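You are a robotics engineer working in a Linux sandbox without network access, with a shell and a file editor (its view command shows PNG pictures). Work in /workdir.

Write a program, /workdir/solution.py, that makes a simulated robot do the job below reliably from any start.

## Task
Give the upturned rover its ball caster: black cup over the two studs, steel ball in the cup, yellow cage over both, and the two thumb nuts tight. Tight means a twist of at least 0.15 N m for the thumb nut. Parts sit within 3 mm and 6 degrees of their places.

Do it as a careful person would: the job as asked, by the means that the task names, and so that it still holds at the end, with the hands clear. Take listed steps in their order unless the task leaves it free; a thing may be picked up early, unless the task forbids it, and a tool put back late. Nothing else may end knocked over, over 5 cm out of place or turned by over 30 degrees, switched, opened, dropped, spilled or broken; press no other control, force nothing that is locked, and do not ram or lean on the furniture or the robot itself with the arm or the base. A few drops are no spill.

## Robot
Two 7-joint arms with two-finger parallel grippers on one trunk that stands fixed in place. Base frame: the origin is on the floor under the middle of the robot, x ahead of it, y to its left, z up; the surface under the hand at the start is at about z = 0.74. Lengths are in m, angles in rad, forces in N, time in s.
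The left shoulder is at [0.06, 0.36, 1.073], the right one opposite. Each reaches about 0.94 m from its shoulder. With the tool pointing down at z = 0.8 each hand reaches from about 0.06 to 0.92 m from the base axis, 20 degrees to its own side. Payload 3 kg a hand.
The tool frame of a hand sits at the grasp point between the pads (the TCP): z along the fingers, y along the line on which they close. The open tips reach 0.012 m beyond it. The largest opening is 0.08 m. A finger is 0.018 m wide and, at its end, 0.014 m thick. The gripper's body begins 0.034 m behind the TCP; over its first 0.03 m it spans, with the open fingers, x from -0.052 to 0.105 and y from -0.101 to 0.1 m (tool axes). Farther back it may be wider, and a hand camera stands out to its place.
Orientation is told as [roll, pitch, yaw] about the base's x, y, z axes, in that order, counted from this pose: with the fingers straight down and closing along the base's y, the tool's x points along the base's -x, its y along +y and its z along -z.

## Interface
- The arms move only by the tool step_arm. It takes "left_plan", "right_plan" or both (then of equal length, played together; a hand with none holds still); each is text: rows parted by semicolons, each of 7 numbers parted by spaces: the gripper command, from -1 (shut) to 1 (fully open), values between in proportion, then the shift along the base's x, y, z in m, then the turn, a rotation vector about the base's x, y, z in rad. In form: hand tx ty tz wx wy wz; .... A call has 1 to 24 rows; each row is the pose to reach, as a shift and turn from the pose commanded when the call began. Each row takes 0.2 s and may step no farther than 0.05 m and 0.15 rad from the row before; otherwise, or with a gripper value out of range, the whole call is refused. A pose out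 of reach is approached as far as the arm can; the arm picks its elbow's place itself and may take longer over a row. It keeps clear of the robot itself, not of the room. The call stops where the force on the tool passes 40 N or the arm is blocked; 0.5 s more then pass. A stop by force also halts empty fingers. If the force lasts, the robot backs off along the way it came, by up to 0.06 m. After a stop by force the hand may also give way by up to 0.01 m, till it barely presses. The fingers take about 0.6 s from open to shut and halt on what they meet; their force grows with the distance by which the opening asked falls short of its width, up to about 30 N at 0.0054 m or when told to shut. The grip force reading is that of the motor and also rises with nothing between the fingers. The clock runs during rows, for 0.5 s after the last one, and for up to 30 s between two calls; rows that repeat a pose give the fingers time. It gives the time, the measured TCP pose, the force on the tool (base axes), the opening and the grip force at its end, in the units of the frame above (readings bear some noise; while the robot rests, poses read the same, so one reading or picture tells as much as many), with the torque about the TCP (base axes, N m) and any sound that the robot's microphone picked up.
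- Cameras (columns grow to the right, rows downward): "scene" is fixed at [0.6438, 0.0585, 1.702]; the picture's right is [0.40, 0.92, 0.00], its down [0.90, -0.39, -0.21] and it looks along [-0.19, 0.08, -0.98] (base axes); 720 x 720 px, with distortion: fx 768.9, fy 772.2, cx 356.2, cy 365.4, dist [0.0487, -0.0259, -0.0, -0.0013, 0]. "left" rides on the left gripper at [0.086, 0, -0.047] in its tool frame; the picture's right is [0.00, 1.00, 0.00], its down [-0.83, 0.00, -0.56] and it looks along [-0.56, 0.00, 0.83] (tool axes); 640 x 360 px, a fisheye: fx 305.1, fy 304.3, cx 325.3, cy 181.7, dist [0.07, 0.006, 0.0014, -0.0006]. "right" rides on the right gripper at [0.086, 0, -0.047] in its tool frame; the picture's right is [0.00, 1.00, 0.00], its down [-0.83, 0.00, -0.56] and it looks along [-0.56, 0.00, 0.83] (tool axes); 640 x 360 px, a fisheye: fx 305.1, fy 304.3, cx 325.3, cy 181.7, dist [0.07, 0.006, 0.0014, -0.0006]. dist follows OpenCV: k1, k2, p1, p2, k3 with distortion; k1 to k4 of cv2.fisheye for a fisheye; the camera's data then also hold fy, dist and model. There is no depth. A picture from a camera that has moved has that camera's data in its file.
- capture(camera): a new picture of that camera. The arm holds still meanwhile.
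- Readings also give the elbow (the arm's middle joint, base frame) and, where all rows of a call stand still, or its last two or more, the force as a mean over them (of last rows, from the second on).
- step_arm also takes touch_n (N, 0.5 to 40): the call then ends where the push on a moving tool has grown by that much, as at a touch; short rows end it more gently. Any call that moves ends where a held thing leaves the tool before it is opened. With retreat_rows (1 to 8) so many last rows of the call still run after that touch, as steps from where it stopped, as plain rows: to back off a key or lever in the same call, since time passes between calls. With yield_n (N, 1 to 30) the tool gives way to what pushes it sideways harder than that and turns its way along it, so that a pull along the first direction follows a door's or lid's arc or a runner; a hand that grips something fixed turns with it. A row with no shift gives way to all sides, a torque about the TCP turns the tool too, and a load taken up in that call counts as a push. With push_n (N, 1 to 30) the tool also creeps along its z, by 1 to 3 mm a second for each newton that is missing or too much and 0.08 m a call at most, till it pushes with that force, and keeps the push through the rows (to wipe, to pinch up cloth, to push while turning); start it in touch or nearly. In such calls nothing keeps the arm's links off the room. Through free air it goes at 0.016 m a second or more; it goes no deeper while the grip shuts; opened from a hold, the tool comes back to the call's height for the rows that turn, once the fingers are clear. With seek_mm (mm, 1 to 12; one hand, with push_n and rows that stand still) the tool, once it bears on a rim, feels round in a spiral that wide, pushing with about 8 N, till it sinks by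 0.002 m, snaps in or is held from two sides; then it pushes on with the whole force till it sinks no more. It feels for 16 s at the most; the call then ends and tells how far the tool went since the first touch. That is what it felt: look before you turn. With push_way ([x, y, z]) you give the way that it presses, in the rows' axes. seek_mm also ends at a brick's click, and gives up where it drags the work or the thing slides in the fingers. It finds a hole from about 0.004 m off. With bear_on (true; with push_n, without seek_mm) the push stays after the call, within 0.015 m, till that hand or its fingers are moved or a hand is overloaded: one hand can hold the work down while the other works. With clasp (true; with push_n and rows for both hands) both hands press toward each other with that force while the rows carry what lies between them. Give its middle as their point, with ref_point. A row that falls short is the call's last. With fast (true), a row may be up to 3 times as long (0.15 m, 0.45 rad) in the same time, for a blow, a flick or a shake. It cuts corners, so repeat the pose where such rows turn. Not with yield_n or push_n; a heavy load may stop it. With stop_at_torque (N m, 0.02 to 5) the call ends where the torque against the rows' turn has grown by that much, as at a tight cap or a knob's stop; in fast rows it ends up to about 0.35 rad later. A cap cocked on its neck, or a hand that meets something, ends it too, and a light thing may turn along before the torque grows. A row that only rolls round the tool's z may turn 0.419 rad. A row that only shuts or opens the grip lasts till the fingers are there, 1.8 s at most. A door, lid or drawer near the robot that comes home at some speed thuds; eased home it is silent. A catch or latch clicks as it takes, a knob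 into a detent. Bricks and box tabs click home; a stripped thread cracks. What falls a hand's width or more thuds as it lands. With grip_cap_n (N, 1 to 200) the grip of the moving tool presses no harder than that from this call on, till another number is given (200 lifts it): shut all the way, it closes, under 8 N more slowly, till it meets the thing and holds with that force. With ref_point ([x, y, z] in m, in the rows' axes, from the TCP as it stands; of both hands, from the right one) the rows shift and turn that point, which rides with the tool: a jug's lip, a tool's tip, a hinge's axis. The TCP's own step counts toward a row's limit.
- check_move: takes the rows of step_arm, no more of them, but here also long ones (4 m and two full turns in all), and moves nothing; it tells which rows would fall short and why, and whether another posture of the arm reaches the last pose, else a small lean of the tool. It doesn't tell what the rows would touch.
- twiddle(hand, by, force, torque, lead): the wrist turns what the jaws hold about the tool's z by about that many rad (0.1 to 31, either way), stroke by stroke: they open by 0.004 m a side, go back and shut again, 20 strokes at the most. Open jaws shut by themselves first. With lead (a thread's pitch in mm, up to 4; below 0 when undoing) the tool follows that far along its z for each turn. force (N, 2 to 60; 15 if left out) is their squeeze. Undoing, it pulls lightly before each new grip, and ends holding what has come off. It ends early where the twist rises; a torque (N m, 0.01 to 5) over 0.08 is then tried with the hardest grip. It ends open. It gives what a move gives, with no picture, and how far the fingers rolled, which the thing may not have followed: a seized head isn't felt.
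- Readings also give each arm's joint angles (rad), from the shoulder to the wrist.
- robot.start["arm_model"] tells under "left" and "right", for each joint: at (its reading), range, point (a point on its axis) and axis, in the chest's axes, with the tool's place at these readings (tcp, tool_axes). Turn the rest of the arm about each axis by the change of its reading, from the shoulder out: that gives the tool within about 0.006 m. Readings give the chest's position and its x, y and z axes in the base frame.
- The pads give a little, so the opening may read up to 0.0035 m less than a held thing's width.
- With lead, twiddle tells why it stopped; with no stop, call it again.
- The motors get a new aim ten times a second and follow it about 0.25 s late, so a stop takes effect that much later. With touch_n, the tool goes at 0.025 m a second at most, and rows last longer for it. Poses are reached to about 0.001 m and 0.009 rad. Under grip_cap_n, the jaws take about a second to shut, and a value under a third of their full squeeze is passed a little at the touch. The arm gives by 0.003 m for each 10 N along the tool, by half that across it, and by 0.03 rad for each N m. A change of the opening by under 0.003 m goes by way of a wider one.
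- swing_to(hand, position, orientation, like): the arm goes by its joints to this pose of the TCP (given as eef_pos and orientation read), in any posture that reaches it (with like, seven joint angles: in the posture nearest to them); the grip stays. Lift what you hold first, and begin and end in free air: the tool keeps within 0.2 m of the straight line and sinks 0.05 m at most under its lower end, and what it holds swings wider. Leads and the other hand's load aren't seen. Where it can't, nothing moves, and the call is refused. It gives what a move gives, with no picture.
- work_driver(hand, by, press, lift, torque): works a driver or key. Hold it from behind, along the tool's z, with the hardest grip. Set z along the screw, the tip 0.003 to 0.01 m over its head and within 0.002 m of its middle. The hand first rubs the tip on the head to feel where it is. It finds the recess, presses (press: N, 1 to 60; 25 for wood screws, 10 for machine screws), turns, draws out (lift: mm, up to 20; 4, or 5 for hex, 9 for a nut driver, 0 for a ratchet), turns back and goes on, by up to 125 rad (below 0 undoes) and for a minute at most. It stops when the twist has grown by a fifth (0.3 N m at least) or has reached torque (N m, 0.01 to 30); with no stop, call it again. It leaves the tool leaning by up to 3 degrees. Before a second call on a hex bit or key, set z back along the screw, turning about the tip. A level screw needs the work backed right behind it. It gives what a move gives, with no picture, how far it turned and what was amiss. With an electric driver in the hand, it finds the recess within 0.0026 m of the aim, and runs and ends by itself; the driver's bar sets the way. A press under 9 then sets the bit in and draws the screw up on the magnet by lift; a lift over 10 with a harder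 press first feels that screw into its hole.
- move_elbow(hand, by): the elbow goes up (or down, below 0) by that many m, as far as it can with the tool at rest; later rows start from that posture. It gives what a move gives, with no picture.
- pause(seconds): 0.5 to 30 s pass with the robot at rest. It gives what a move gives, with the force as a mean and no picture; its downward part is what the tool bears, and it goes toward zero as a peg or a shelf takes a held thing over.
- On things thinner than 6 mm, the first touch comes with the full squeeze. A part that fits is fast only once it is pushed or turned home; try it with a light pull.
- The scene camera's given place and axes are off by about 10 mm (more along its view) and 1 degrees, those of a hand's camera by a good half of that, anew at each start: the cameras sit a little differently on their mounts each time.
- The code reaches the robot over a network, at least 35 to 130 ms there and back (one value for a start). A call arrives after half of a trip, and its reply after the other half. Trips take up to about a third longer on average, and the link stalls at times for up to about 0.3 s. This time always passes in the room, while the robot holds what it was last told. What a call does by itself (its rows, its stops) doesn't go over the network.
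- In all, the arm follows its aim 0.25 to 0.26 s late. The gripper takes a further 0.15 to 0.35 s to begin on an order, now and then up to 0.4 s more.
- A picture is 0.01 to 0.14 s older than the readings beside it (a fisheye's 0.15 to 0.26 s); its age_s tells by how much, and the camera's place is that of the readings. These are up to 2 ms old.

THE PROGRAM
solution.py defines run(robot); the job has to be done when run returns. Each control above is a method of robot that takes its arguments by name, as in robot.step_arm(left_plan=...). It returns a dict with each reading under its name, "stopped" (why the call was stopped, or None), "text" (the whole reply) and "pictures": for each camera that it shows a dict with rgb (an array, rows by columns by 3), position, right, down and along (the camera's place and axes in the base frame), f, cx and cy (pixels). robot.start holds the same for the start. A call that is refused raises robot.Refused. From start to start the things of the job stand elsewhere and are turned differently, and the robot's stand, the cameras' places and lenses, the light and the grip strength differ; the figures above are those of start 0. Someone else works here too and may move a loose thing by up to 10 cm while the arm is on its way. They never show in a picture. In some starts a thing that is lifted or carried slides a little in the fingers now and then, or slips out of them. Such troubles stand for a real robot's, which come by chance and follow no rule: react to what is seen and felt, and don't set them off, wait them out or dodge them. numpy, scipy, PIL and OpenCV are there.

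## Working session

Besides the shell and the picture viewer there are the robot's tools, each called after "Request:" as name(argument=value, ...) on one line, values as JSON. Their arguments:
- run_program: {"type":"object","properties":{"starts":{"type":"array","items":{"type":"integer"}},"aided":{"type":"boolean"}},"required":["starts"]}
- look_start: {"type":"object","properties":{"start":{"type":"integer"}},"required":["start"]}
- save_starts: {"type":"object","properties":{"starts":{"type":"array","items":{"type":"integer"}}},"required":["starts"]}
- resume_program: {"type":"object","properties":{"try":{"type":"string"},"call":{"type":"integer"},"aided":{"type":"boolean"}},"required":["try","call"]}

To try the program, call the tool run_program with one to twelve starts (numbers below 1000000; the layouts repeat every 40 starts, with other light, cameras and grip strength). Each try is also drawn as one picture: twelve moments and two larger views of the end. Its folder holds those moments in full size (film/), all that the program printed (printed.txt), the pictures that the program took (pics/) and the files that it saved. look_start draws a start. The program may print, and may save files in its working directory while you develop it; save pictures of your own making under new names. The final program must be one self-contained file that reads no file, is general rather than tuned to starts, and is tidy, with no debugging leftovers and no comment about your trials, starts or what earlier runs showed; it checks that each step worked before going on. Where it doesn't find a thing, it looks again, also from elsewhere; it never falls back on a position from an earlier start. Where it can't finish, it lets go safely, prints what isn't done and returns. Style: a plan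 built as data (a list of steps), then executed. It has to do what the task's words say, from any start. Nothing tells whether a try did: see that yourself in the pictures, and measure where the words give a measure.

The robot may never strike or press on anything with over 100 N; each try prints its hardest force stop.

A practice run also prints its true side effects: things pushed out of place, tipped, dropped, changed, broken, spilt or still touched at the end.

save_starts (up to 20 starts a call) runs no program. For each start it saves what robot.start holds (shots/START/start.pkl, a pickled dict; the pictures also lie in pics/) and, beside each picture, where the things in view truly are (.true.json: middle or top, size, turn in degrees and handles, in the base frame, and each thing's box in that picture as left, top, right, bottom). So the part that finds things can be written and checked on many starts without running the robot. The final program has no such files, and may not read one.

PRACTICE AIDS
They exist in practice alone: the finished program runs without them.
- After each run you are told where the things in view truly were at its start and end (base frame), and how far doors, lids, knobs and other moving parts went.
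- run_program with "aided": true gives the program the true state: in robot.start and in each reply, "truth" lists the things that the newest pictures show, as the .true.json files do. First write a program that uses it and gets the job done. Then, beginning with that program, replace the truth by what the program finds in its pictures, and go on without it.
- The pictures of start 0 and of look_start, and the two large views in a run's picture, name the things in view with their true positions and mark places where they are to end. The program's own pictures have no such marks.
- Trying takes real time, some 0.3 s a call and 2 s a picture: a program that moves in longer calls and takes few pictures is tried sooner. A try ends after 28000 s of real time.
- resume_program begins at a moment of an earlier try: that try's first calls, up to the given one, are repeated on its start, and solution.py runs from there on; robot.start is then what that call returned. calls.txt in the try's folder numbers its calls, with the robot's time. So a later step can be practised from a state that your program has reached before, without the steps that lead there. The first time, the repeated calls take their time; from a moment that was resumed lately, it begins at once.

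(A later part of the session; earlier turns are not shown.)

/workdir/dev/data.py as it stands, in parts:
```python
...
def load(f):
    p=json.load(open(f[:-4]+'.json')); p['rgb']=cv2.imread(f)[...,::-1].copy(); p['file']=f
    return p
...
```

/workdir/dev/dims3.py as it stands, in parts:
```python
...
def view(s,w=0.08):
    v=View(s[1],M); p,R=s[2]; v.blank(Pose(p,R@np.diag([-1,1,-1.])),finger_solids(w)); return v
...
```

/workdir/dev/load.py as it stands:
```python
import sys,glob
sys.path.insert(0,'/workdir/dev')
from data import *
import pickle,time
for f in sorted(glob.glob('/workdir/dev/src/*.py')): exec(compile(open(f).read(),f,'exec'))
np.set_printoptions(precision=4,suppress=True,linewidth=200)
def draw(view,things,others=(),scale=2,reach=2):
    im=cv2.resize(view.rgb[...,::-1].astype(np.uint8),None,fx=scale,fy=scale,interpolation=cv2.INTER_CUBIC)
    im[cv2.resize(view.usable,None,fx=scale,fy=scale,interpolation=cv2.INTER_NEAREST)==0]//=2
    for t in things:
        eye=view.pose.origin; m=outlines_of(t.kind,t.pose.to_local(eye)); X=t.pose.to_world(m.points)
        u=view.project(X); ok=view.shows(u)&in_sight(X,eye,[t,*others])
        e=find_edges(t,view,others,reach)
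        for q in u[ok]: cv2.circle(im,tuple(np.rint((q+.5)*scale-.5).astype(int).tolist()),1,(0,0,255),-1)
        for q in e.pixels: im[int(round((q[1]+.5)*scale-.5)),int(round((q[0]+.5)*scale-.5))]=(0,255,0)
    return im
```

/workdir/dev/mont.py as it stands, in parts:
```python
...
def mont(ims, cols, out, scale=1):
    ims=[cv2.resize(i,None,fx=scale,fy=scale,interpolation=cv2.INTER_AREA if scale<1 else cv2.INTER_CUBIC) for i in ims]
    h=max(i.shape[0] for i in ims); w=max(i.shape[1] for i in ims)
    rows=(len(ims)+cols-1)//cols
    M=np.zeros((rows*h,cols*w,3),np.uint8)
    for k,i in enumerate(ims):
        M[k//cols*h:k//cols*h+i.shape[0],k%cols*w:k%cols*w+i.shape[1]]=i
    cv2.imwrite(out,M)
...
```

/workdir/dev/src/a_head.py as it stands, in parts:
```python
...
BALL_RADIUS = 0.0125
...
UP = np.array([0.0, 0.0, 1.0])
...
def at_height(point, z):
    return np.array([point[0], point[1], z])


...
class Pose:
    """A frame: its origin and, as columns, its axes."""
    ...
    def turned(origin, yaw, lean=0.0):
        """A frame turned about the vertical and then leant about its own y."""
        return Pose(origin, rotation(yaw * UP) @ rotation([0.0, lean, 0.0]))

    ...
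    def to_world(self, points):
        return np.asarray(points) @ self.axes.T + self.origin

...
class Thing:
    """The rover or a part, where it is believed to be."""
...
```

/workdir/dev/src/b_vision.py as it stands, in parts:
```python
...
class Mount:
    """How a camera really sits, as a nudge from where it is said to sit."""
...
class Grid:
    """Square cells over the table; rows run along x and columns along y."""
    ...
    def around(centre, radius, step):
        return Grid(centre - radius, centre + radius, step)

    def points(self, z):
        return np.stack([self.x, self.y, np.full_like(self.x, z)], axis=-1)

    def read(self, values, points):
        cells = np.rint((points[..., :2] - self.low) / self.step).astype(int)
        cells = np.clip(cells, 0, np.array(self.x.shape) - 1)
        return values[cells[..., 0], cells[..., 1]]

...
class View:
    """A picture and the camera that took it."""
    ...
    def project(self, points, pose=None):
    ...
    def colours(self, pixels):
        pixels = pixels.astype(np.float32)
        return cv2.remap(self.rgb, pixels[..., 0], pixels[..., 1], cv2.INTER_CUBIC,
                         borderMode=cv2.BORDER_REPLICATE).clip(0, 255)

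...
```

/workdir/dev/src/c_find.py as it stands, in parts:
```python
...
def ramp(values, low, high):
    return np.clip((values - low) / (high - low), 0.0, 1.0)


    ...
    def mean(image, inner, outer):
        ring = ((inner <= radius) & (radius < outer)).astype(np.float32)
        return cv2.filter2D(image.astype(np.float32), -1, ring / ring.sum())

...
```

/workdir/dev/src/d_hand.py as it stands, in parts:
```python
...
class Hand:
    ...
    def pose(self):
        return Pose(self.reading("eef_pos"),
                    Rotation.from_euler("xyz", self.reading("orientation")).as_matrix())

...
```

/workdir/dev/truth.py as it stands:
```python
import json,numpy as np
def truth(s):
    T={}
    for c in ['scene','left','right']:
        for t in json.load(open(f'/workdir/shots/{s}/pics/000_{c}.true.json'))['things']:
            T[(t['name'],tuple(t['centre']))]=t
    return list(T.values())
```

```bash
cd /workdir; ls runs | tail -8; cat runs/012_start0/printed.txt | cut -c1-220 | head -120
```

```text
011_start48
011_start49
011_start50
011_start51
012_start0
012_start1
012_start5
012_start6
== #0 t=0
find the rover and the parts
      fit calibrate/recognise cage ['010l'] sup 1.00 at [0.554  0.3475 0.7486] yaw 1.566 sl 0.012 moved [-0.9  0.3  6.1] err [ 6.  -2.5  3.6]
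      fit calibrate/recognise cage ['013l'] sup 0.98 at [0.5522 0.3536 0.7495] yaw 1.564 sl 0.013 moved [-1.1 -1.7  7. ] err [4.2 3.6 4.5]
      fit calibrate/recognise cage ['017l'] sup 0.70 at [0.5531 0.3483 0.7502] yaw 1.561 sl 0.014 moved [-2.8  0.9  7.7] err [ 5.1 -1.7  5.2]
      fit calibrate/recognise cage ['021l'] sup 0.99 at [0.5501 0.3441 0.7496] yaw 1.564 sl 0.017 moved [-1.   1.1  7.1] err [ 2.1 -5.9  4.6]
      fit take_up/calibrate cage ['010l', '013l', '017l', '021l'] sup 0.76 at [0.5484 0.3494 0.7451] yaw 1.575 sl 0.000 moved [-1.7  5.3  2.6] err [ 0.4 -0.6  0.1] mount [-0.0022 -0.0082  0.0025 -0.0073  0.0153 -0.0074]
      fit examine/recognise rover ['025l'] sup 0.83 at [0.5511 0.0001 0.79  ] yaw -1.385 sl 0.000 moved [ 1.  -0.3  0. ] err [ 0.3 -1.2  0. ]
== #19 t=25.7
put the cup over the studs
      fit examine/recognise cup ['030l'] sup 0.96 at [0.6385 0.3494 0.7452] yaw 1.574 sl 0.000 moved [ 0.4 -0.4  2.7] err [ 0.5 -0.6  0.2]
      fit ground/recognise ball ['030l'] sup 0.69 at [0.7198 0.1677 0.7415] yaw -0.000 sl 0.000 moved [-0.6  0.7 -1. ] err [0.8 0.7 1.5]
      fit ground/recognise cage ['030l'] sup 0.99 at [0.5483 0.349  0.7442] yaw 1.576 sl 0.000 moved [ 0.6 -0.2  1.7] err [ 0.3 -1.  -0.8]
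    grasp #23 cup left cost 0.2 crowd 0.0 yaw -1.57 lean -0.00 direct True
      fit fetch/pick cup ['030l', '039l'] sup 0.02 at [0.6384 0.3494 0.7456] yaw 1.574 sl 0.000 moved [-0.1 -0.   0.4] err [37.4 65.4  0.6]
  the cup is not where it was
      fit examine/recognise cup ['047l'] sup 0.97 at [0.6022 0.2832 0.745 ] yaw 1.568 sl 0.000 moved [-0.3  1.2  2.5] err [ 1.2 -0.8  0. ]
      fit examine/recognise cup ['049l'] sup 0.95 at [0.6019 0.2835 0.7451] yaw 1.566 sl 0.000 moved [-0.3  0.4  2.6] err [ 0.9 -0.5  0.1]
      fit ground/recognise cage ['049l'] sup 0.96 at [0.5484 0.3493 0.7452] yaw 1.575 sl 0.000 moved [ 0.4 -1.   2.7] err [ 0.4 -0.7  0.2]
      fit ground/recognise nut ['049l'] sup 0.91 at [0.5254 0.1542 0.7409] yaw 0.000 sl 0.000 moved [ 0.2 -0.1 -1.6] err [1.4 0.2 0.9]
    grasp #36 cup left cost 1.6 crowd 0.0 yaw -1.05 lean -0.00 direct True
      fit fetch/pick cup ['049l', '057l'] sup 0.89 at [0.6018 0.2832 0.7451] yaw 1.566 sl 0.000 moved [-0.2 -0.3  0. ] err [ 0.8 -0.8  0.1]
      fit line_up/measure_grip cup ['066l'] sup 0.83 at [ 0.5523 -0.002   0.8592] yaw 1.756 sl 0.004 moved [ 0.4 -0.8 -0.4] err [ 1.3 -2.   0.2]
      fit line_up/rover_is_in_place rover ['066l'] sup 0.86 at [0.5509 0.0003 0.79  ] yaw -1.385 sl 0.000 moved [-0.2  0.2  0. ] err [ 0.  -0.9  0. ]
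     #52 t=73.1 ["stopped in row 3 (left hand): the force on the tool changed by as much as was asked; the commanded pose now lies on the row's line, as far along as the tool got"]
     #53 t=91.3 ['the left tool went since the first touch: [-0.0029, 0.0016, 0.0]', 'stopped in row 2 (left hand): it sank and bears again, or is held from two sides; the commanded pose is now the measured one']
      fit check_fitted/rover_is_in_place rover ['094l'] sup 0.79 at [0.5484 0.0019 0.79  ] yaw -1.388 sl 0.000 moved [-2.5  1.6  0. ] err [ 0.5 -0.4  0. ]
      fit install/check_fitted cup ['094l'] sup 0.79 at [0.5473 0.0021 0.7903] yaw -1.389 sl 0.011 moved [-1.1  0.2  0.3] err [0.3 0.1 0.3]
== #57 t=94.7
put the ball in the cup
      fit examine/recognise ball ['097l'] sup 1.00 at [0.7188 0.1666 0.742 ] yaw -0.000 sl 0.000 moved [ 2.6  0.2 -0.5] err [-0.2 -0.4  2. ]
      fit fetch/rover_is_in_place rover ['097l'] sup 0.78 at [0.5507 0.0019 0.79  ] yaw -1.387 sl 0.000 moved [ 2.3 -0.  -0. ] err [ 2.8 -0.4  0. ]
    grasp #60 ball left cost 4.4 crowd 4.4 yaw -0.00 lean -0.00 direct True
      fit fetch/pick ball ['097l', '104l'] sup 0.94 at [0.719  0.1665 0.741 ] yaw 0.000 sl 0.000 moved [ 0.2 -0.1 -1. ] err [-0.  -0.5  1. ]
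      fit line_up/measure_grip ball ['113l'] sup 0.88 at [0.5503 0.0014 0.8622] yaw 0.188 sl 0.002 moved [ 0.  -0.3 -0.1] err [ 0.3 -0.6  1.2]
      fit line_up/rover_is_in_place rover ['113l'] sup 0.79 at [0.5488 0.0016 0.79  ] yaw -1.388 sl 0.000 moved [-1.9 -0.3 -0. ] err [ 1.  -0.7  0. ]
     #74 t=118.1 ["stopped in row 2 (left hand): the force on the tool changed by as much as was asked; the commanded pose now lies on the row's line, as far along as the tool got"]
      fit check_fitted/rover_is_in_place rover ['121l'] sup 0.81 at [0.5487 0.0015 0.79  ] yaw -1.388 sl 0.000 moved [-0.1 -0.1 -0. ] err [ 0.8 -0.8  0. ]
      fit install/check_fitted ball ['121l'] sup 0.40 at [0.5485 0.0008 0.8097] yaw -1.388 sl 0.000 moved [-0.2 -0.7 -0. ] err [-0.5 -0.2  0.7]
== #78 t=121.6
put the cage over both
      fit examine/recognise cage ['125l'] sup 1.00 at [0.5484 0.3496 0.7447] yaw 1.576 sl 0.000 moved [-0.3 -0.1  2.2] err [ 0.4 -0.4 -0.3]
      fit ground/recognise nut ['125l'] sup 0.88 at [0.483  0.3599 0.7414] yaw -0.000 sl 0.000 moved [ 0.4 -0.  -1.1] err [-0.  -0.1  1.4]
      fit ground/recognise nut ['125l'] sup 0.92 at [0.5252 0.1543 0.7403] yaw 0.000 sl 0.000 moved [ 0.3 -1.8 -2.2] err [1.2 0.3 0.3]
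    grasp #81 cage left cost 0.2 crowd 0.0 yaw -1.57 lean -0.00 direct True
      fit fetch/pick cage ['125l', '134l'] sup 0.91 at [0.5483 0.3495 0.7445] yaw 1.577 sl 0.000 moved [-0.1 -0.1 -0.2] err [ 0.3 -0.5 -0.5]
      fit line_up/measure_grip cage ['143l'] sup 0.99 at [0.5488 0.0019 0.8582] yaw 1.755 sl 0.009 moved [ 0.4 -0.3  0.4] err [ 0.8 -0.1  0.2]
      fit line_up/rover_is_in_place rover ['143l'] sup 0.82 at [0.5485 0.0016 0.79  ] yaw -1.388 sl 0.000 moved [-0.2  0.1 -0. ] err [ 0.6 -0.7 -0. ]
     #99 t=152.8 ["stopped in row 6 (left hand): the force on the tool changed by as much as was asked; the commanded pose now lies on the row's line, as far along as the tool got"]
      fit check_fitted/rover_is_in_place rover ['156l'] sup 0.85 at [0.5484 0.0017 0.79  ] yaw -1.388 sl 0.000 moved [-0.1  0.1 -0. ] err [ 0.6 -0.6 -0. ]
      fit install/check_fitted cage ['156l'] sup 0.87 at [0.5481 0.0018 0.7965] yaw -1.388 sl 0.008 moved [-0.3  0.1  0.4] err [ 0.1 -0.2  0.5]
== #103 t=156.0
put the first nut on its stud
      fit examine/recognise nut ['159l'] sup 0.96 at [0.5245 0.1535 0.742 ] yaw -0.000 sl 0.000 moved [ 0.1  0.2 -0.5] err [ 0.5 -0.5  2. ]
      fit fetch/rover_is_in_place rover ['159l'] sup 0.93 at [0.5491 0.0019 0.79  ] yaw -1.389 sl 0.000 moved [ 0.6  0.2 -0. ] err [ 1.2 -0.4 -0. ]
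    grasp #106 nut left cost 3.6 crowd 3.4 yaw -1.57 lean -0.00 direct True
      fit fetch/pick nut ['159l', '168l'] sup 0.82 at [0.5245 0.1535 0.74  ] yaw 0.000 sl 0.000 moved [ 0.  -0.1 -1.9] err [ 0.5 -0.5  0. ]
      fit line_up/measure_grip nut ['176l'] sup 0.41 at [0.5407 0.0536 0.8669] yaw -1.386 sl 0.001 moved [-0.  0. -0.] err [-0.3 -0.4 -0.1]
      fit line_up/rover_is_in_place rover ['176l'] sup 0.92 at [0.5488 0.0015 0.79  ] yaw -1.388 sl 0.000 moved [-0.3 -0.4 -0. ] err [ 1.  -0.7 -0. ]
     #124 t=185.1 ["stopped in row 4 (left hand): the force on the tool changed by as much as was asked; the commanded pose now lies on the row's line, as far along as the tool got"]
      fit check_fitted/rover_is_in_place rover ['188l'] sup 0.95 at [0.5488 0.0015 0.79  ] yaw -1.388 sl 0.000 moved [-0. -0. -0.] err [ 0.9 -0.8 -0. ]
      fit install/check_fitted nut ['188l'] sup 0.28 at [0.5393 0.0525 0.8075] yaw -1.388 sl 0.000 moved [ 0.  -0.2 -0. ] err [ 0.3 -0.5 -0.5]
  the first nut does not show in its place
      fit examine/recognise nut ['195l'] sup 0.84 at [0.4833 0.3598 0.7417] yaw -0.000 sl 0.000 moved [-0.3 -0.1 -0.8] err [ 0.3 -0.2  1.7]
    grasp #133 nut left cost 5.6 crowd 5.4 yaw -1.57 lean -0.00 direct True
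      fit fetch/pick nut ['195l', '204l'] sup 0.71 at [0.4833 0.3599 0.74  ] yaw -0.000 sl 0.000 moved [ 0.   0.  -1.7] err [ 0.3 -0.1  0. ]
     #139 t=207.1 ["stopped in row 8 (left hand): the force on the tool changed by as much as was asked; the commanded pose now lies on the row's line, as far along as the tool got"]
  the hand touched something beside the nut; choosing another grasp
      fit examine/recognise nut ['213l'] sup 0.81 at [0.4833 0.3599 0.7416] yaw -1.571 sl 0.000 moved [-0.2 -0.1 -0.9] err [ 0.3 -0.1  1.6]
    grasp #143 nut left cost 5.4 crowd 5.4 yaw -0.00 lean -0.00 direct True
      fit fetch/pick nut ['213l', '219l'] sup 0.82 at [0.4835 0.3599 0.7402] yaw -1.571 sl 0.000 moved [ 0.1  0.  -1.4] err [ 0.5 -0.1  0.2]
      fit line_up/measure_grip nut ['228l'] sup 0.51 at [0.5384 0.0539 0.8659] yaw -1.384 sl 0.003 moved [-0.2  0.8 -0.6] err [ 0.4 -0.1 -0.1]
      fit line_up/rover_is_in_place rover ['228l'] sup 0.89 at [0.549  0.0017 0.79  ] yaw -1.388 sl 0.000 moved [ 0.2  0.2 -0. ] err [ 1.1 -0.6 -0. ]
     #155 t=231.8 ["stopped in row 10 (left hand): the force on the tool changed by as much as was asked; the commanded pose now lies on the row's line, as far along as the tool got"]
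  the first nut stopped 13.1 mm from its seat; lining it up again
      fit line_up/measure_grip nut ['233l'] sup 0.41 at [0.5393 0.0526 0.8653] yaw -1.393 sl 0.007 moved [-0.1  0.3  0.2] err [-0.7  0.6 -0.7]
      fit line_up/rover_is_in_place rover ['233l'] sup 0.90 at [0.5488 0.0016 0.79  ] yaw -1.388 sl 0.000 moved [-0.2 -0.1 -0. ] err [ 0.9 -0.7 -0. ]
     #159 t=236.8 ["stopped in row 10 (left hand): the force on the tool changed by as much as was asked; the commanded pose now lies on the row's line, as far along as the tool got"]
  the first nut stopped 13.3 mm from its seat; lining it up again
      fit line_up/measure_grip nut ['238l'] sup 0.61 at [0.5389 0.0526 0.8651] yaw -1.393 sl 0.002 moved [-0.1  0.2  0.3] err [-0.1  0.6  0.1]
      fit line_up/rover_is_in_place rover ['238l'] sup 0.90 at [0.5486 0.0016 0.79  ] yaw -1.387 sl 0.000 moved [-0.1  0.  -0. ] err [ 0.8 -0.6 -0. ]
     #163 t=241.8 ["stopped in row 10 (left hand): the force on the tool changed by as much as was asked; the commanded pose now lies on the row's line, as far along as the tool got"]
  the first nut stopped 13.5 mm from its seat; lining it up again
  the first nut does not go down to its seat
     #168 t=252.9 ["stopped in row 7 (left hand): the force on the tool changed by as much as was asked; the commanded pose now lies on the row's line, as far along as the tool got"]
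      fit examine/recognise nut ['258l'] sup 0.82 at [0.4825 0.3594 0.7417] yaw -0.001 sl 0.000 moved [-0.3 -0.  -0.8] err [ 0.5 -0.6  1.7]
    grasp #174 nut left cost 4.9 crowd 4.9 yaw -0.00 lean -0.00 direct True
      fit fetch/pick nut ['258l', '265l'] sup 0.80 at [0.4826 0.3595 0.74  ] yaw -0.001 sl 0.000 moved [ 0.1  0.1 -1.7] err [ 0.6 -0.5  0. ]
      fit line_up/measure_grip nut ['274l'] sup 0.43 at [0.5387 0.0537 0.8657] yaw -1.385 sl 0.007 moved [-0.1  0.7 -0.4] err [-0.3 -0.3 -0.3]
      fit line_up/rover_is_in_place rover ['274l'] sup 0.89 at [0.5488 0.0017 0.79  ] yaw -1.387 sl 0.000 moved [ 0.1  0.1 -0. ] err [ 0.9 -0.6 -0. ]
     #186 t=277.7 ["stopped in row 10 (left hand): the force on the tool changed by as much as was asked; the commanded pose now lies on the row's line, as far along as the tool got"]
  the first nut stopped 12.9 mm from its seat; lining it up again
      fit line_up/measure_grip nut ['279l'] sup 0.52 at [0.5394 0.0531 0.8652] yaw -1.385 sl 0.003 moved [-0.1  0.1  0.4] err [0.4 0.1 0.2]
      fit line_up/rover_is_in_place rover ['279l'] sup 0.89 at [0.5489 0.0016 0.79  ] yaw -1.388 sl 0.000 moved [ 0.1 -0.1 -0. ] err [ 1.1 -0.6 -0. ]
     #190 t=282.9 ["stopped in row 10 (left hand): the force on the tool changed by as much as was asked; the commanded pose now lies on the row's line, as far along as the tool got"]
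  the first nut stopped 13.3 mm from its seat; lining it up again
      fit line_up/measure_grip nut ['284l'] sup 0.27 at [0.5402 0.0526 0.866 ] yaw -1.394 sl 0.004 moved [-0.1  0.2  0.1] err [0.2 0.6 0. ]
      fit line_up/rover_is_in_place rover ['284l'] sup 0.88 at [0.5486 0.0018 0.79  ] yaw -1.387 sl 0.000 moved [-0.3  0.1 -0. ] err [ 0.8 -0.5 -0. ]
     #194 t=287.9 ["stopped in row 10 (left hand): the force on the tool changed by as much as was asked; the commanded pose now lies on the row's line, as far along as the tool got"]
  the first nut stopped 13.1 mm from its seat; lining it up again
  the first nut does not go down to its seat
     #199 t=299.0 ["stopped in row 7 (left hand): the force on the tool changed by as much as was asked; the commanded pose now lies on the row's line, as far along as the tool got"]
      fit examine/recognise nut ['304l'] sup 0.85 at [0.4812 0.3579 0.7416] yaw -0.003 sl 0.000 moved [-0.1 -0.1 -0.9] err [ 0.2 -0.1  1.6]
    grasp #205 nut left cost 5.1 crowd 5.1 yaw -0.00 lean -0.00 direct True
      fit fetch/pick nut ['304l', '311l'] sup 0.80 at [0.4813 0.3579 0.7403] yaw -0.003 sl 0.000 moved [ 0.1 -0.  -1.3] err [ 0.3 -0.1  0.3]
      fit line_up/measure_grip nut ['321l'] sup 0.34 at [0.5383 0.0527 0.8652] yaw -1.385 sl 0.010 moved [-0.2  1.  -0.9] err [ 0.3  0.7 -0.8]
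      fit line_up/rover_is_in_place rover ['321l'] sup 0.89 at [0.5489 0.0019 0.79  ] yaw -1.387 sl 0.000 moved [ 0.3  0.1 -0. ] err [ 1.1 -0.4 -0. ]
     #217 t=324.4 ["stopped in row 10 (left hand): the force on the tool changed by as much as was asked; the commanded pose now lies on the row's line, as far along as the tool got"]
  the first nut stopped 13.8 mm from its seat; lining it up again
      fit line_up/measure_grip nut ['326l'] sup 0.36 at [0.54   0.0535 0.8659] yaw -1.385 sl 0.004 moved [ 0.   0.4 -0.5] err [-0.  -0.5 -0.1]
      fit line_up/rover_is_in_place rover ['326l'] sup 0.90 at [0.5487 0.0017 0.79  ] yaw -1.388 sl 0.000 moved [-0.3 -0.2 -0. ] err [ 0.8 -0.6 -0. ]
     #221 t=329.4 ["stopped in row 10 (left hand): the force on the tool changed by as much as was asked; the commanded pose now lies on the row's line, as far along as the tool got"]
  the first nut stopped 13.4 mm from its seat; lining it up again
      fit line_up/measure_grip nut ['331l'] sup 0.46 at [0.5387 0.0539 0.8654] yaw -1.394 sl 0.007 moved [-0.1  0.3  0.1] err [-0.3 -0.1  0.4]
      fit line_up/rover_is_in_place rover ['331l'] sup 0.90 at [0.5488 0.0017 0.79  ] yaw -1.386 sl 0.000 moved [ 0.1  0.  -0. ] err [ 1.  -0.6 -0. ]
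     #225 t=334.4 ["stopped in row 10 (left hand): the force on the tool changed by as much as was asked; the commanded pose now lies on the row's line, as far along as the tool got"]
  the first nut stopped 13.2 mm from its seat; lining it up again
  the first nut does not go down to its seat
     #230 t=346.5 ["stopped in row 7 (left hand): the force on the tool changed by as much as was asked; the commanded pose now lies on the row's line, as far along as the tool got"]
      fit examine/recognise nut ['352l'] sup 0.96 at [0.4803 0.3575 0.7416] yaw -0.003 sl 0.000 moved [-0.2 -0.1 -0.9] err [ 0.3 -0.5  1.6]
```

```bash
cd /workdir; sed -n 40,62p runs/012_start0/calls_log.txt | cut -c1-420; cat dev/data.py; cat dev/mont.py; ls runs/012_start1/pics | head -80
```

```text
#40 t=57.5 capture {'camera': 'left'} 
#41 t=58.4 step_arm {} left rows=1 p=[0.6016, 0.2828, 0.8003] o=[0.0, -0.002, -1.055] F=[0.0, -0.5, -0.4] T=[0.02, -0.01, 0.0] w=0.0409 []
#42 t=60.6 step_arm {'touch_n': 4.0} left rows=8 p=[0.602, 0.283, 0.7649] o=[0.0, -0.002, -1.055] F=[0.4, 0.3, 0.3] T=[-0.02, 0.03, 0.04] w=0.0409 []
#43 t=61.7 step_arm {} left rows=1 p=[0.6019, 0.2831, 0.7648] o=[0.0, -0.002, -1.055] F=[-0.1, 0.1, -0.2] T=[0.04, 0.01, 0.0] w=0.0296 []
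#44 t=63.2 step_arm {} left rows=4 p=[0.6019, 0.2827, 0.8805] o=[0.0, 0.002, -1.053] F=[1.2, -0.3, 0.3] T=[0.03, -0.01, 0.02] w=0.0296 []
#45 t=65.6 step_arm {} left rows=9 p=[0.5522, -0.0015, 0.8794] o=[0.003, -0.003, -0.866] F=[0.4, -0.2, -0.9] T=[-0.05, 0.02, 0.01] w=0.0296 []
#46 t=66.6 pause {'seconds': 0.5} []
#47 t=66.6 capture {'camera': 'left'} 
#48 t=69.2 step_arm {'touch_n': 4.0} left rows=9 p=[0.5509, 0.0014, 0.8402] o=[0.003, -0.003, -0.866] F=[-0.5, 0.4, 0.9] T=[-0.01, 0.01, 0.01] w=0.0296 []
#49 t=70.2 pause {'seconds': 0.5} []
#50 t=71.0 step_arm {} left rows=1 p=[0.5507, 0.0012, 0.8389] o=[0.002, -0.003, -0.866] F=[0.1, 0.6, -0.4] T=[0.02, 0.0, -0.02] w=0.0296 []
#51 t=72.0 pause {'seconds': 0.5} []
#52 t=73.1 step_arm {'touch_n': 4.0} left rows=7 p=[0.5508, 0.0011, 0.8336] o=[0.002, -0.003, -0.866] F=[-0.4, 0.1, 0.0] T=[0.02, 0.01, 0.04] w=0.0296 ["stopped in row 3 (left hand): the force on the tool changed by as much as was asked; the commanded pose now lies on the row's line, as far along as the tool got"]
#53 t=91.3 step_arm {'push_n': 8, 'seek_mm': 3} left rows=2 p=[0.5481, 0.0022, 0.8097] o=[0.0, -0.009, -0.867] F=[0.8, -0.3, -0.1] T=[-0.05, -0.03, -0.03] w=0.0296 ['the left tool went since the first touch: [-0.0029, 0.0016, 0.0]', 'stopped in row 2 (left hand): it sank and bears again, or is held from two sides; the commanded pose is now the measured one']
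#54 t=92.5 step_arm {} left rows=1 p=[0.5481, 0.0022, 0.8096] o=[0.0, -0.009, -0.867] F=[0.3, 0.1, 0.0] T=[-0.01, 0.0, 0.0] w=0.0375 []
#55 t=93.6 step_arm {} left rows=3 p=[0.5484, 0.0029, 0.8803] o=[0.0, -0.01, -0.867] F=[0.7, 0.4, 0.6] T=[-0.01, 0.0, 0.01] w=0.0375 []
#56 t=94.7 pause {'seconds': 0.5} []
#57 t=94.7 capture {'camera': 'left'} 
#58 t=96.7 step_arm {} left rows=7 p=[0.7134, 0.1694, 0.9291] o=[0.0, 0.197, -0.284] F=[0.3, -1.1, 0.9] T=[0.03, -0.01, 0.0] w=0.0375 []
#59 t=97.8 pause {'seconds': 0.5} []
#60 t=97.8 capture {'camera': 'left'} 
#61 t=99.6 step_arm {} left rows=4 p=[0.7195, 0.1658, 0.8811] o=[-0.004, 0.005, -0.002] F=[-0.5, 0.2, 0.6] T=[-0.04, 0.02, -0.01] w=0.0357 []
#62 t=103.7 step_arm {'touch_n': 4.0} left rows=18 p=[0.7185, 0.1666, 0.7947] o=[-0.002, 0.005, -0.005] F=[0.6, 0.1, -0.1] T=[-0.03, 0.01, -0.03] w=0.0357 []
import json,glob,cv2,numpy as np,sys
sys.path.insert(0,'/workdir/dev')
from truth import truth
from mont import mont
def load(f):
    p=json.load(open(f[:-4]+'.json')); p['rgb']=cv2.imread(f)[...,::-1].copy(); p['file']=f
    return p
def survey(s):
    return [load(f) for f in sorted(glob.glob(f'/workdir/runs/011_start{s}/pics/*.png')) if '/000_' not in f]
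import sys, cv2, numpy as np
def mont(ims, cols, out, scale=1):
    ims=[cv2.resize(i,None,fx=scale,fy=scale,interpolation=cv2.INTER_AREA if scale<1 else cv2.INTER_CUBIC) for i in ims]
    h=max(i.shape[0] for i in ims); w=max(i.shape[1] for i in ims)
    rows=(len(ims)+cols-1)//cols
    M=np.zeros((rows*h,cols*w,3),np.uint8)
    for k,i in enumerate(ims):
        M[k//cols*h:k//cols*h+i.shape[0],k%cols*w:k%cols*w+i.shape[1]]=i
    cv2.imwrite(out,M)
if __name__=='__main__':
    out=sys.argv[1]; cols=int(sys.argv[2]); sc=float(sys.argv[3])
    ims=[]
    for f in sys.argv[4:]:
        i=cv2.imread(f); cv2.putText(i,f[-34:],(5,20),0,0.6,(0,255,0),2); ims.append(i)
    mont(ims,cols,out,sc)
000_left.json
000_left.png
000_right.json
000_right.png
000_scene.json
000_scene.png
003_scene.json
003_scene.png
007_right.json
007_right.png
010_right.json
010_right.png
014_right.json
014_right.png
018_right.json
018_right.png
021_right.json
021_right.png
026_left.json
026_left.png
030_left.json
030_left.png
033_left.json
033_left.png
037_left.json
037_left.png
040_left.json
040_left.png
047_left.json
047_left.png
056_left.json
056_left.png
072_left.json
072_left.png
077_left.json
077_left.png
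083_left.json
083_left.png
091_left.json
091_left.png
096_left.json
096_left.png
104_left.json
104_left.png
109_left.json
109_left.png
116_left.json
116_left.png
121_left.json
121_left.png
127_left.json
127_left.png
133_left.json
133_left.png
```

```bash
cd /workdir; cat > dev/fv.py <<'E'
from load import *
import gzip
def fits(run): return pickle.load(gzip.open(f'/workdir/runs/{run}/fits.pkl.gz'))
def getview(run,v):
    tag,pos,err,bits=v
    cam={'l':'left','r':'right','s':'scene'}[tag[-1]]
    best=None
    for f in glob.glob(f'/workdir/runs/{run}/pics/*_{cam}*.png'):
        if abs(int(f.split('/')[-1].split('_')[0])-int(tag[:-1]))>1: continue
        p=load(f)
        d=np.linalg.norm(np.array(p['position'])-pos)
        if best is None or d<best[0]: best=(d,p)
    m=Mount(); m.error=err.copy(); m.calibrated=True
    V=View(best[1],m); V.usable=np.unpackbits(bits)[:V.usable.size].reshape(V.usable.shape)
    return V
def case(run,f):
    views=[getview(run,v) for v in f['views']]
    for v in views[1:]: v.mount=views[0].mount
    return Thing(f['kind'],Pose(*f['pose'])),views,[Thing(k,Pose(o,a)) for k,o,a in f['others']]
def truepose(f):
    def tp(t):
        p=Pose.turned(t['centre'],np.radians(t.get('yaw',0)))
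        return Pose(at_height(p.to_world([0,-.056,0]),.79) if f['kind']=='rover' else at_height(p.origin,t['foot_top_z'][0]),p.axes)
    return min(map(tp,f['truth']),key=lambda p:np.linalg.norm(p.origin-f['pose'][0])) if f['truth'] else None
def crop(view,thing,others=(),half=60,scale=4,over=True):
    im=draw(view,[thing] if over else [],others,scale)
    c=view.project(thing.position+0.01*UP)*scale
    M=np.float32([[1,0,half*scale-c[0]],[0,1,half*scale-c[1]]])
    return cv2.warpAffine(im,M,(2*half*scale,2*half*scale))
E
cd dev; python3 - <<'E'
from fv import *
F=fits('012_start0')
f=[f for f in F if f['who']=='measure_grip'][0]
t,views,o=case('012_start0',f)
print(f['truth'])
t.pose=Pose(*f['out'])
cv2.imwrite('/tmp/a.png',draw(views[0],[t],o,2))
E
```

```text
Traceback (most recent call last):
  File "<stdin>", line 4, in <module>
  File "/workdir/dev/fv.py", line 17, in case
    views=[getview(run,v) for v in f['views']]
           ~~~~~~~^^^^^^^
  File "/workdir/dev/fv.py", line 14, in getview
    V=View(best[1],m); V.usable=np.unpackbits(bits)[:V.usable.size].reshape(V.usable.shape)
           ~~~~^^^
TypeError: 'NoneType' object is not subscriptable
```

View /tmp/a.png

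```text
The path /tmp/a.png does not exist. Please provide a valid path.
```

```bash
cd /workdir; ls runs/012_start0/pics/*.png | xargs -n1 basename | tr '\n' ' '; grep capture runs/012_start0/calls_log.txt | head -20 | cut -c1-60; head -60 runs/012_start0/calls.txt | cut -c1-150
```

```text
000_left.png 000_right.png 000_scene.png 003_scene.png 008_left.png 011_left.png 015_left.png 018_left.png 022_left.png 027_left.png 032_left.png 039_left.png 042_left.png 047_left.png 056_left.png 068_left.png 072_left.png 077_left.png 085_left.png 093_left.png 097_left.png 102_left.png 110_left.png 123_left.png 126_left.png 131_left.png 139_left.png 151_left.png 156_left.png 161_left.png 168_left.png 172_left.png 180_left.png 184_left.png 189_left.png 202_left.png 207_left.png 214_left.png 219_left.png 223_left.png 236_left.png 240_left.png 248_left.png 252_left.png 257_left.png 270_left.png 274_left.png 282_left.png 286_left.png 290_left.png #3 t=3.9 capture {'camera': 'scene'} 
#7 t=10.3 capture {'camera': 'left'} 
#10 t=13.8 capture {'camera': 'left'} 
#13 t=17.8 capture {'camera': 'left'} 
#16 t=21.6 capture {'camera': 'left'} 
#19 t=25.7 capture {'camera': 'left'} 
#23 t=30.7 capture {'camera': 'left'} 
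#27 t=39.5 capture {'camera': 'left'} 
#33 t=47.3 capture {'camera': 'left'} 
#36 t=49.7 capture {'camera': 'left'} 
#40 t=57.5 capture {'camera': 'left'} 
#47 t=66.6 capture {'camera': 'left'} 
#57 t=94.7 capture {'camera': 'left'} 
#60 t=97.8 capture {'camera': 'left'} 
#64 t=104.8 capture {'camera': 'left'} 
#71 t=113.3 capture {'camera': 'left'} 
#78 t=121.6 capture {'camera': 'left'} 
#81 t=125.5 capture {'camera': 'left'} 
#85 t=134.1 capture {'camera': 'left'} 
#92 t=143.9 capture {'camera': 'left'} 
1 1.2 s step_arm
2 3.9 s step_arm
3 4.0 s capture
4 7.1 s step_arm
5 9.3 s step_arm
6 10.3 s pause
7 10.4 s capture
8 12.7 s step_arm
9 13.8 s pause
10 13.8 s capture
11 16.7 s step_arm
12 17.8 s pause
13 17.9 s capture
14 20.5 s step_arm
15 21.6 s pause
16 21.6 s capture
17 24.7 s step_arm
18 25.7 s pause
19 25.8 s capture
20 26.9 s step_arm
21 29.7 s step_arm
22 30.7 s pause
23 30.8 s capture
24 34.6 s step_arm
25 38.4 s step_arm
26 39.5 s pause
27 39.5 s capture
28 40.7 s pause
29 41.8 s step_arm
30 42.9 s pause
31 46.2 s step_arm
32 47.3 s pause
33 47.3 s capture
34 48.7 s step_arm
35 49.7 s pause
36 49.8 s capture
37 52.7 s step_arm
38 56.5 s step_arm
39 57.5 s pause
40 57.6 s capture
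41 58.4 s step_arm
42 60.6 s step_arm
43 61.7 s step_arm
44 63.2 s step_arm
45 65.6 s step_arm
46 66.6 s pause
47 66.7 s capture
48 69.2 s step_arm
49 70.2 s pause
50 71.0 s step_arm
51 72.0 s pause
52 73.1 s step_arm
53 91.3 s step_arm
54 92.5 s step_arm
55 93.6 s step_arm
56 94.7 s pause
57 94.7 s capture
58 96.7 s step_arm
59 97.8 s pause
60 97.8 s capture
```

```bash
cd /workdir/dev; python3 - <<'E'
s=open('fv.py').read()
s=s.replace("""    best=None
    for f in glob.glob(f'/workdir/runs/{run}/pics/*_{cam}*.png'):
        if abs(int(f.split('/')[-1].split('_')[0])-int(tag[:-1]))>1: continue
        p=load(f)
        d=np.linalg.norm(np.array(p['position'])-pos)
        if best is None or d<best[0]: best=(d,p)
""","""    L=sorted(f for f in glob.glob(f'/workdir/runs/{run}/pics/*_{cam}.json') )
    d=[np.linalg.norm(np.array(json.load(open(f))['position'])-pos) for f in L]
    best=(0,load(L[int(np.argmin(d))][:-5]+'.png'))
""")
open('fv.py','w').write(s)
E
python3 - <<'E'
from fv import *
F=fits('012_start0')
f=[f for f in F if f['who']=='measure_grip'][0]
t,views,o=case('012_start0',f)
print(f['truth'], views[0].lens['file'])
t.pose=Pose(*f['out'])
cv2.imwrite('/tmp/a.png',draw(views[0],[t],o,2))
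E
```

```text
[{'name': 'caster cup', 'centre': [0.551, 0.0, 0.872], 'size': [0.132, 0.042, 0.024], 'yaw': -80.0, 'tilt': 0, 'foot_top_z': [0.859, 0.884]}] /workdir/runs/012_start0/pics/056_left.png
```

View /tmp/a.png

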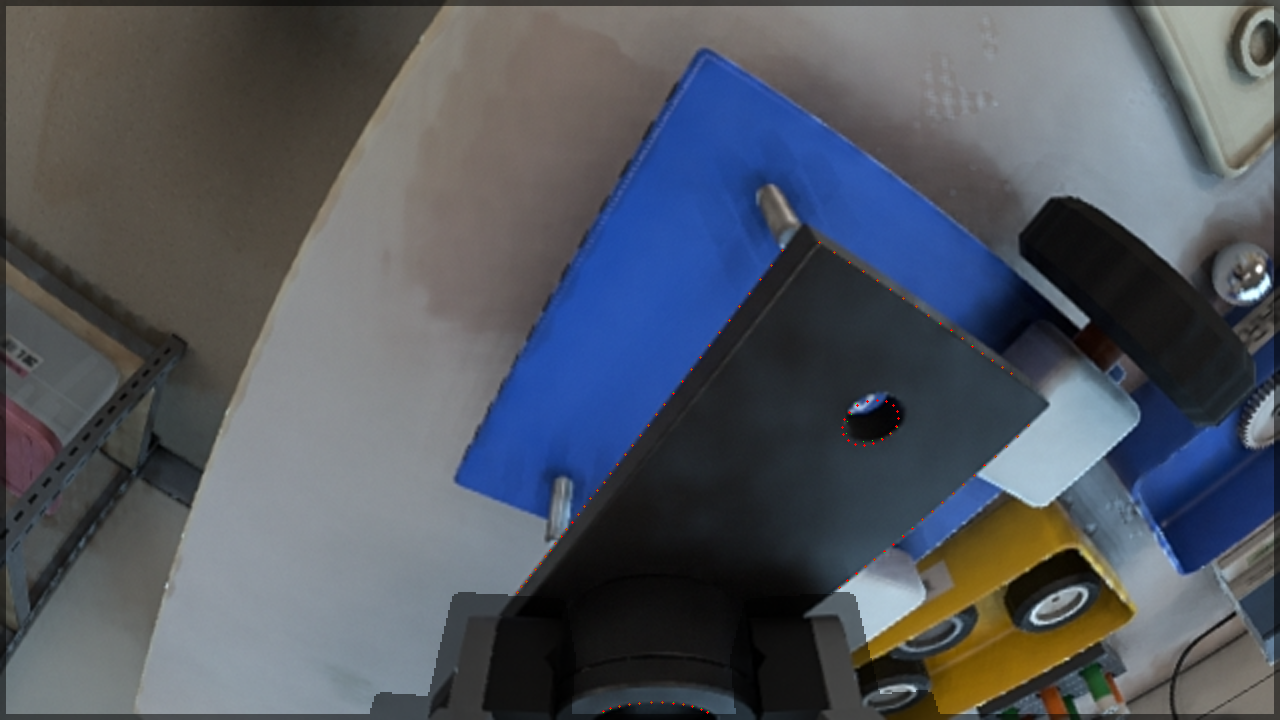

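```bash
cd /workdir/dev; python3 - <<'E'
from fv import *
ims=[]
for run in ['012_start0','012_start1','012_start5','012_start6']:
    for f in fits(run):
        if f['kind']!='ball': continue
        t,views,o=case(run,f); t.pose=Pose(*f['out'])
        im=crop(views[-1],t,o,half=40,scale=3)
        tp=truepose(f)
        cv2.putText(im,f"{run[-2:]} {f['who']} {f['sup']:.2f}",(2,12),0,0.45,(0,255,0),1)
        if tp: cv2.putText(im,f"{np.round(1000*(t.position-tp.origin),1)}",(2,232),0,0.45,(0,255,0),1)
        ims.append(im)
print(len(ims)); mont(ims[:35],7,'/tmp/a.png')
E
```

```text
20
```

View /tmp/a.png

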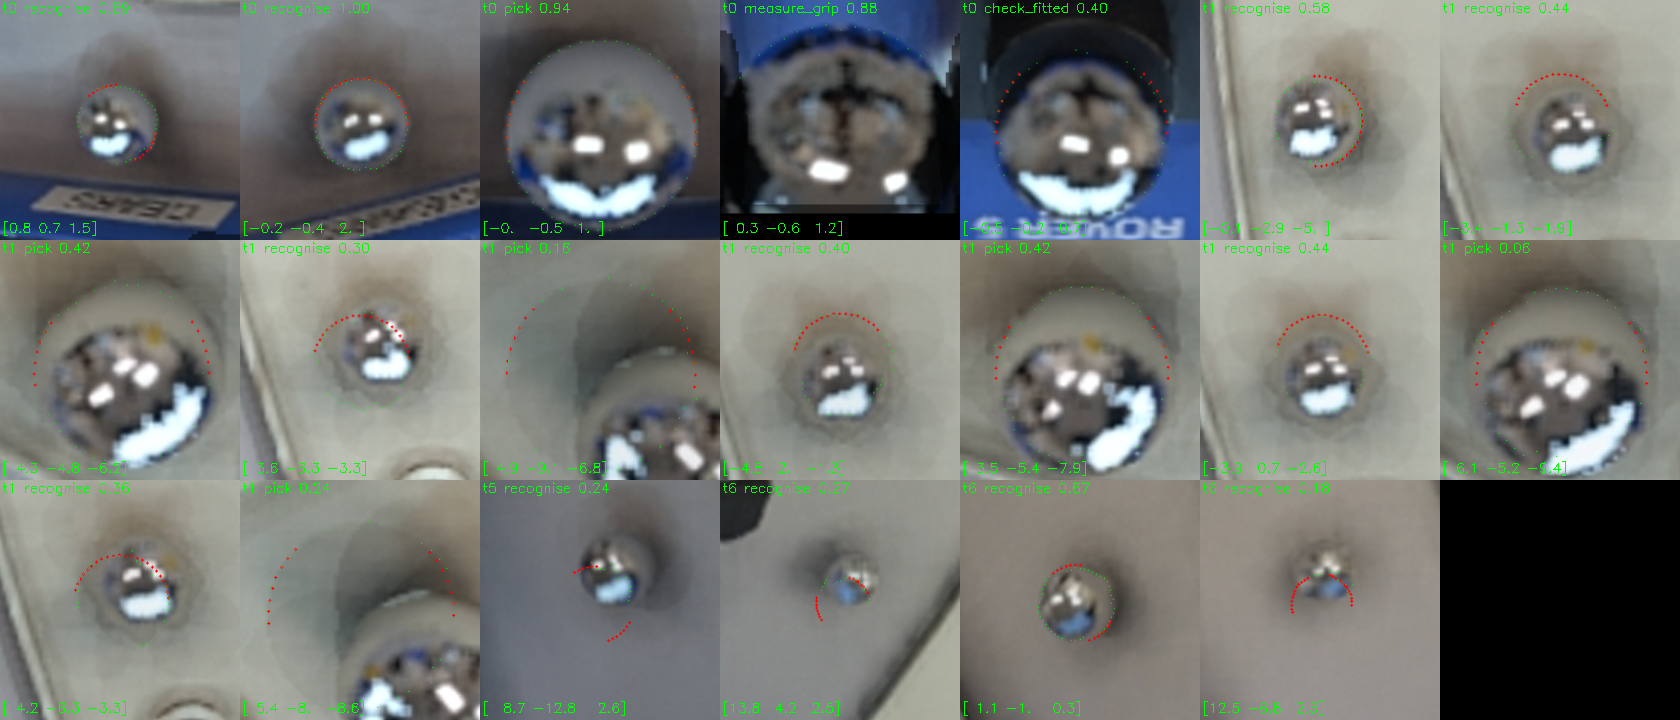

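```bash
cd /workdir/dev; cat > t8.py <<'E'
from fv import *
def unit(v): return v/np.linalg.norm(v,axis=-1,keepdims=True)
def ball_likeness(view, feet, centre, P):
    toward=unit(view.pose.origin-centre)
    across=unit(np.cross(toward,[1.,1.,0.]))
    u,v=(np.mgrid[-10:11,-10:11]/10.0).reshape(2,-1)
    k=np.hypot(u,v)<P['rmax']; u,v=u[k],v[k]
    w=np.sqrt(np.maximum(1-u*u-v*v,0))
    n=u[:,None]*across+v[:,None]*np.cross(toward,across)+w[:,None]*toward
    rise=(2*w[:,None]*n-toward)[:,2]
    pts=feet[:,None]+BALL_RADIUS*(UP+n)
    sh=np.log(view.colours(view.project(pts))+12)
    low,high=rise<P['lo'],rise>P['hi']
    ground=np.median(sh[:,low],axis=1,keepdims=True)
    odd=ramp(abs(sh-ground).max(-1),P['a'],P['b'])
    return odd[:,high].mean(1)-P['w']*odd[:,low].mean(1)
def locate(t,views,P,R=0.012,zs=(0.74,0.745)):
    best=None
    for z in zs:
        c=at_height(t.position,z)
        for rad,step in ((R,0.0012),(0.002,0.0003)):
            feet=Grid.around(c,rad,step).points(z).reshape(-1,3)
            s=np.mean([ball_likeness(v,feet,c+BALL_RADIUS*UP,P) for v in views],0)
            c=feet[s.argmax()]
        if best is None or s.max()>best[0]: best=(s.max(),c)
    return best
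if __name__=='__main__':
  C=[]
  for run in ['012_start0','012_start1','012_start5','012_start6']:
    for f in fits(run):
        if f['kind']!='ball' or f['who'] not in('recognise','pick'): continue
        t,views,o=case(run,f); C.append((run,f,t,views,truepose(f)))
  for P in [dict(rmax=.97,lo=-.1,hi=.05,a=.1,b=.3,w=1),dict(rmax=.97,lo=-.1,hi=.05,a=.15,b=.4,w=1),dict(rmax=.97,lo=-.0,hi=.0,a=.1,b=.3,w=1)]:
    print(P)
    for run,f,t,views,tp in C:
        t0=time.time()
        s,c=locate(t,views,P,zs=(0.74,0.745) if len(views)>1 else (tp.origin[2],))
        print(run,f['who'],f"{s:.2f}",np.round(1000*(c-tp.origin),1),'start',np.round(1000*(t.position-tp.origin),1),f"d {np.linalg.norm(views[-1].pose.origin-c):.2f} {time.time()-t0:.2f}s")
E
python3 t8.py
```

```text
{'rmax': 0.97, 'lo': -0.1, 'hi': 0.05, 'a': 0.1, 'b': 0.3, 'w': 1}
012_start0 recognise 0.53 [ 0.  12.1  0. ] start [1.4 0.  2.5] d 0.32 0.06s
012_start0 recognise 0.61 [-0.  -0.8  0. ] start [-2.8 -0.6  2.5] d 0.26 0.05s
012_start0 pick 0.62 [-1.6 -0.3  5. ] start [-0.2 -0.4  2. ] d 0.13 0.19s
012_start1 recognise 0.70 [ 0.7 -0.2  0. ] start [ 0.6 -3.6 -2.5] d 0.28 0.05s
012_start1 recognise 0.73 [0.7 0.5 0. ] start [ 1.2 -0.5 -2.5] d 0.25 0.05s
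012_start1 pick 0.70 [ 0.6 -0.   0. ] start [-3.4 -1.3 -1.9] d 0.13 0.24s
012_start1 recognise 0.71 [1.1 0.5 0. ] start [ 3.4 -2.  -2.5] d 0.25 0.06s
012_start1 pick 0.61 [0.1 1.  0. ] start [ 3.6 -6.3 -3.3] d 0.13 0.20s
012_start1 recognise 0.71 [0.6 0.4 0. ] start [ 1.1 -0.6 -2.5] d 0.25 0.05s
012_start1 pick 0.67 [0.7 0.3 0. ] start [-4.8  2.  -1.3] d 0.13 0.19s
012_start1 recognise 0.71 [0.9 0.2 0. ] start [ 1.4 -0.8 -2.5] d 0.25 0.04s
012_start1 pick 0.69 [ 1.  -0.4  0. ] start [-3.9  0.7 -2.6] d 0.13 0.16s
012_start1 recognise 0.69 [0.4 0.5 0. ] start [ 2.4 -1.4 -2.5] d 0.25 0.05s
012_start1 pick 0.62 [0.4 0.7 0. ] start [ 4.2 -6.3 -3.3] d 0.13 0.16s
012_start5 recognise 0.64 [-1.2  6.8  0. ] start [-0.1 -4.4  2.5] d 0.34 0.04s
012_start6 recognise 0.51 [2.2 2.9 0. ] start [2.7 3.7 2.5] d 0.45 0.04s
012_start6 recognise 0.61 [ 0.8 -0.7  0. ] start [ 1.6 -5.   2.5] d 0.36 0.05s
012_start6 recognise 0.52 [1.1 0.1 0. ] start [ 1.3 -0.6  2.5] d 0.40 0.05s
{'rmax': 0.97, 'lo': -0.1, 'hi': 0.05, 'a': 0.15, 'b': 0.4, 'w': 1}
012_start0 recognise 0.56 [-2.4  7.   0. ] start [1.4 0.  2.5] d 0.32 0.05s
012_start0 recognise 0.56 [-0.  -0.8  0. ] start [-2.8 -0.6  2.5] d 0.26 0.05s
012_start0 pick 0.56 [ 0.8 -0.3  0. ] start [-0.2 -0.4  2. ] d 0.13 0.21s
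012_start1 recognise 0.64 [ 0.7 -0.2  0. ] start [ 0.6 -3.6 -2.5] d 0.28 0.04s
012_start1 recognise 0.63 [-0.5  0.8  0. ] start [ 1.2 -0.5 -2.5] d 0.25 0.04s
012_start1 pick 0.62 [0.9 0.6 0. ] start [-3.4 -1.3 -1.9] d 0.13 0.16s
012_start1 recognise 0.61 [ 0.2 -0.1  0. ] start [ 3.4 -2.  -2.5] d 0.25 0.05s
012_start1 pick 0.56 [0.4 1.  0. ] start [ 3.6 -6.3 -3.3] d 0.13 0.18s
012_start1 recognise 0.61 [0.6 0.4 0. ] start [ 1.1 -0.6 -2.5] d 0.25 0.05s
012_start1 pick 0.59 [0.7 0.3 0. ] start [-4.8  2.  -1.3] d 0.13 0.18s
012_start1 recognise 0.61 [0.9 0.2 0. ] start [ 1.4 -0.8 -2.5] d 0.25 0.05s
012_start1 pick 0.61 [ 1.6 -0.4  0. ] start [-3.9  0.7 -2.6] d 0.13 0.17s
012_start1 recognise 0.60 [0.4 0.8 0. ] start [ 2.4 -1.4 -2.5] d 0.25 0.04s
012_start1 pick 0.58 [0.4 1.3 0. ] start [ 4.2 -6.3 -3.3] d 0.13 0.19s
012_start5 recognise 0.60 [-0.3  5.3  0. ] start [-0.1 -4.4  2.5] d 0.34 0.05s
012_start6 recognise 0.39 [2.2 3.5 0. ] start [2.7 3.7 2.5] d 0.45 0.05s
012_start6 recognise 0.54 [0.8 7.1 0. ] start [ 1.6 -5.   2.5] d 0.35 0.05s
012_start6 recognise 0.41 [ 0.2 -0.8  0. ] start [ 1.3 -0.6  2.5] d 0.40 0.05s
{'rmax': 0.97, 'lo': -0.0, 'hi': 0.0, 'a': 0.1, 'b': 0.3, 'w': 1}
012_start0 recognise 0.48 [-0.3 12.1  0. ] start [1.4 0.  2.5] d 0.32 0.05s
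012_start0 recognise 0.58 [-0.  -0.8  0. ] start [-2.8 -0.6  2.5] d 0.26 0.05s
012_start0 pick 0.58 [ 0.8 -0.3  0. ] start [-0.2 -0.4  2. ] d 0.13 0.22s
012_start1 recognise 0.64 [ 1.  -0.2  0. ] start [ 0.6 -3.6 -2.5] d 0.28 0.05s
012_start1 recognise 0.69 [0.7 0.5 0. ] start [ 1.2 -0.5 -2.5] d 0.25 0.05s
012_start1 pick 0.65 [0.9 0.6 0. ] start [-3.4 -1.3 -1.9] d 0.13 0.21s
012_start1 recognise 0.66 [0.8 0.5 0. ] start [ 3.4 -2.  -2.5] d 0.25 0.05s
012_start1 pick 0.57 [0.1 1.  0. ] start [ 3.6 -6.3 -3.3] d 0.13 0.18s
012_start1 recognise 0.68 [0.6 0.7 0. ] start [ 1.1 -0.6 -2.5] d 0.25 0.05s
012_start1 pick 0.62 [0.7 0.3 0. ] start [-4.8  2.  -1.3] d 0.13 0.18s
012_start1 recognise 0.66 [0.9 0.2 0. ] start [ 1.4 -0.8 -2.5] d 0.25 0.05s
012_start1 pick 0.64 [ 1.  -0.4  0. ] start [-3.9  0.7 -2.6] d 0.13 0.19s
012_start1 recognise 0.66 [0.4 0.5 0. ] start [ 2.4 -1.4 -2.5] d 0.25 0.05s
012_start1 pick 0.59 [0.4 1.  0. ] start [ 4.2 -6.3 -3.3] d 0.13 0.19s
012_start5 recognise 0.59 [-1.5  6.5  0. ] start [-0.1 -4.4  2.5] d 0.34 0.05s
012_start6 recognise 0.47 [1.9 2.9 0. ] start [2.7 3.7 2.5] d 0.45 0.05s
012_start6 recognise 0.56 [ 0.8 -0.4  0. ] start [ 1.6 -5.   2.5] d 0.36 0.05s
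012_start6 recognise 0.49 [1.4 0.1 0. ] start [ 1.3 -0.6  2.5] d 0.40 0.05s
```

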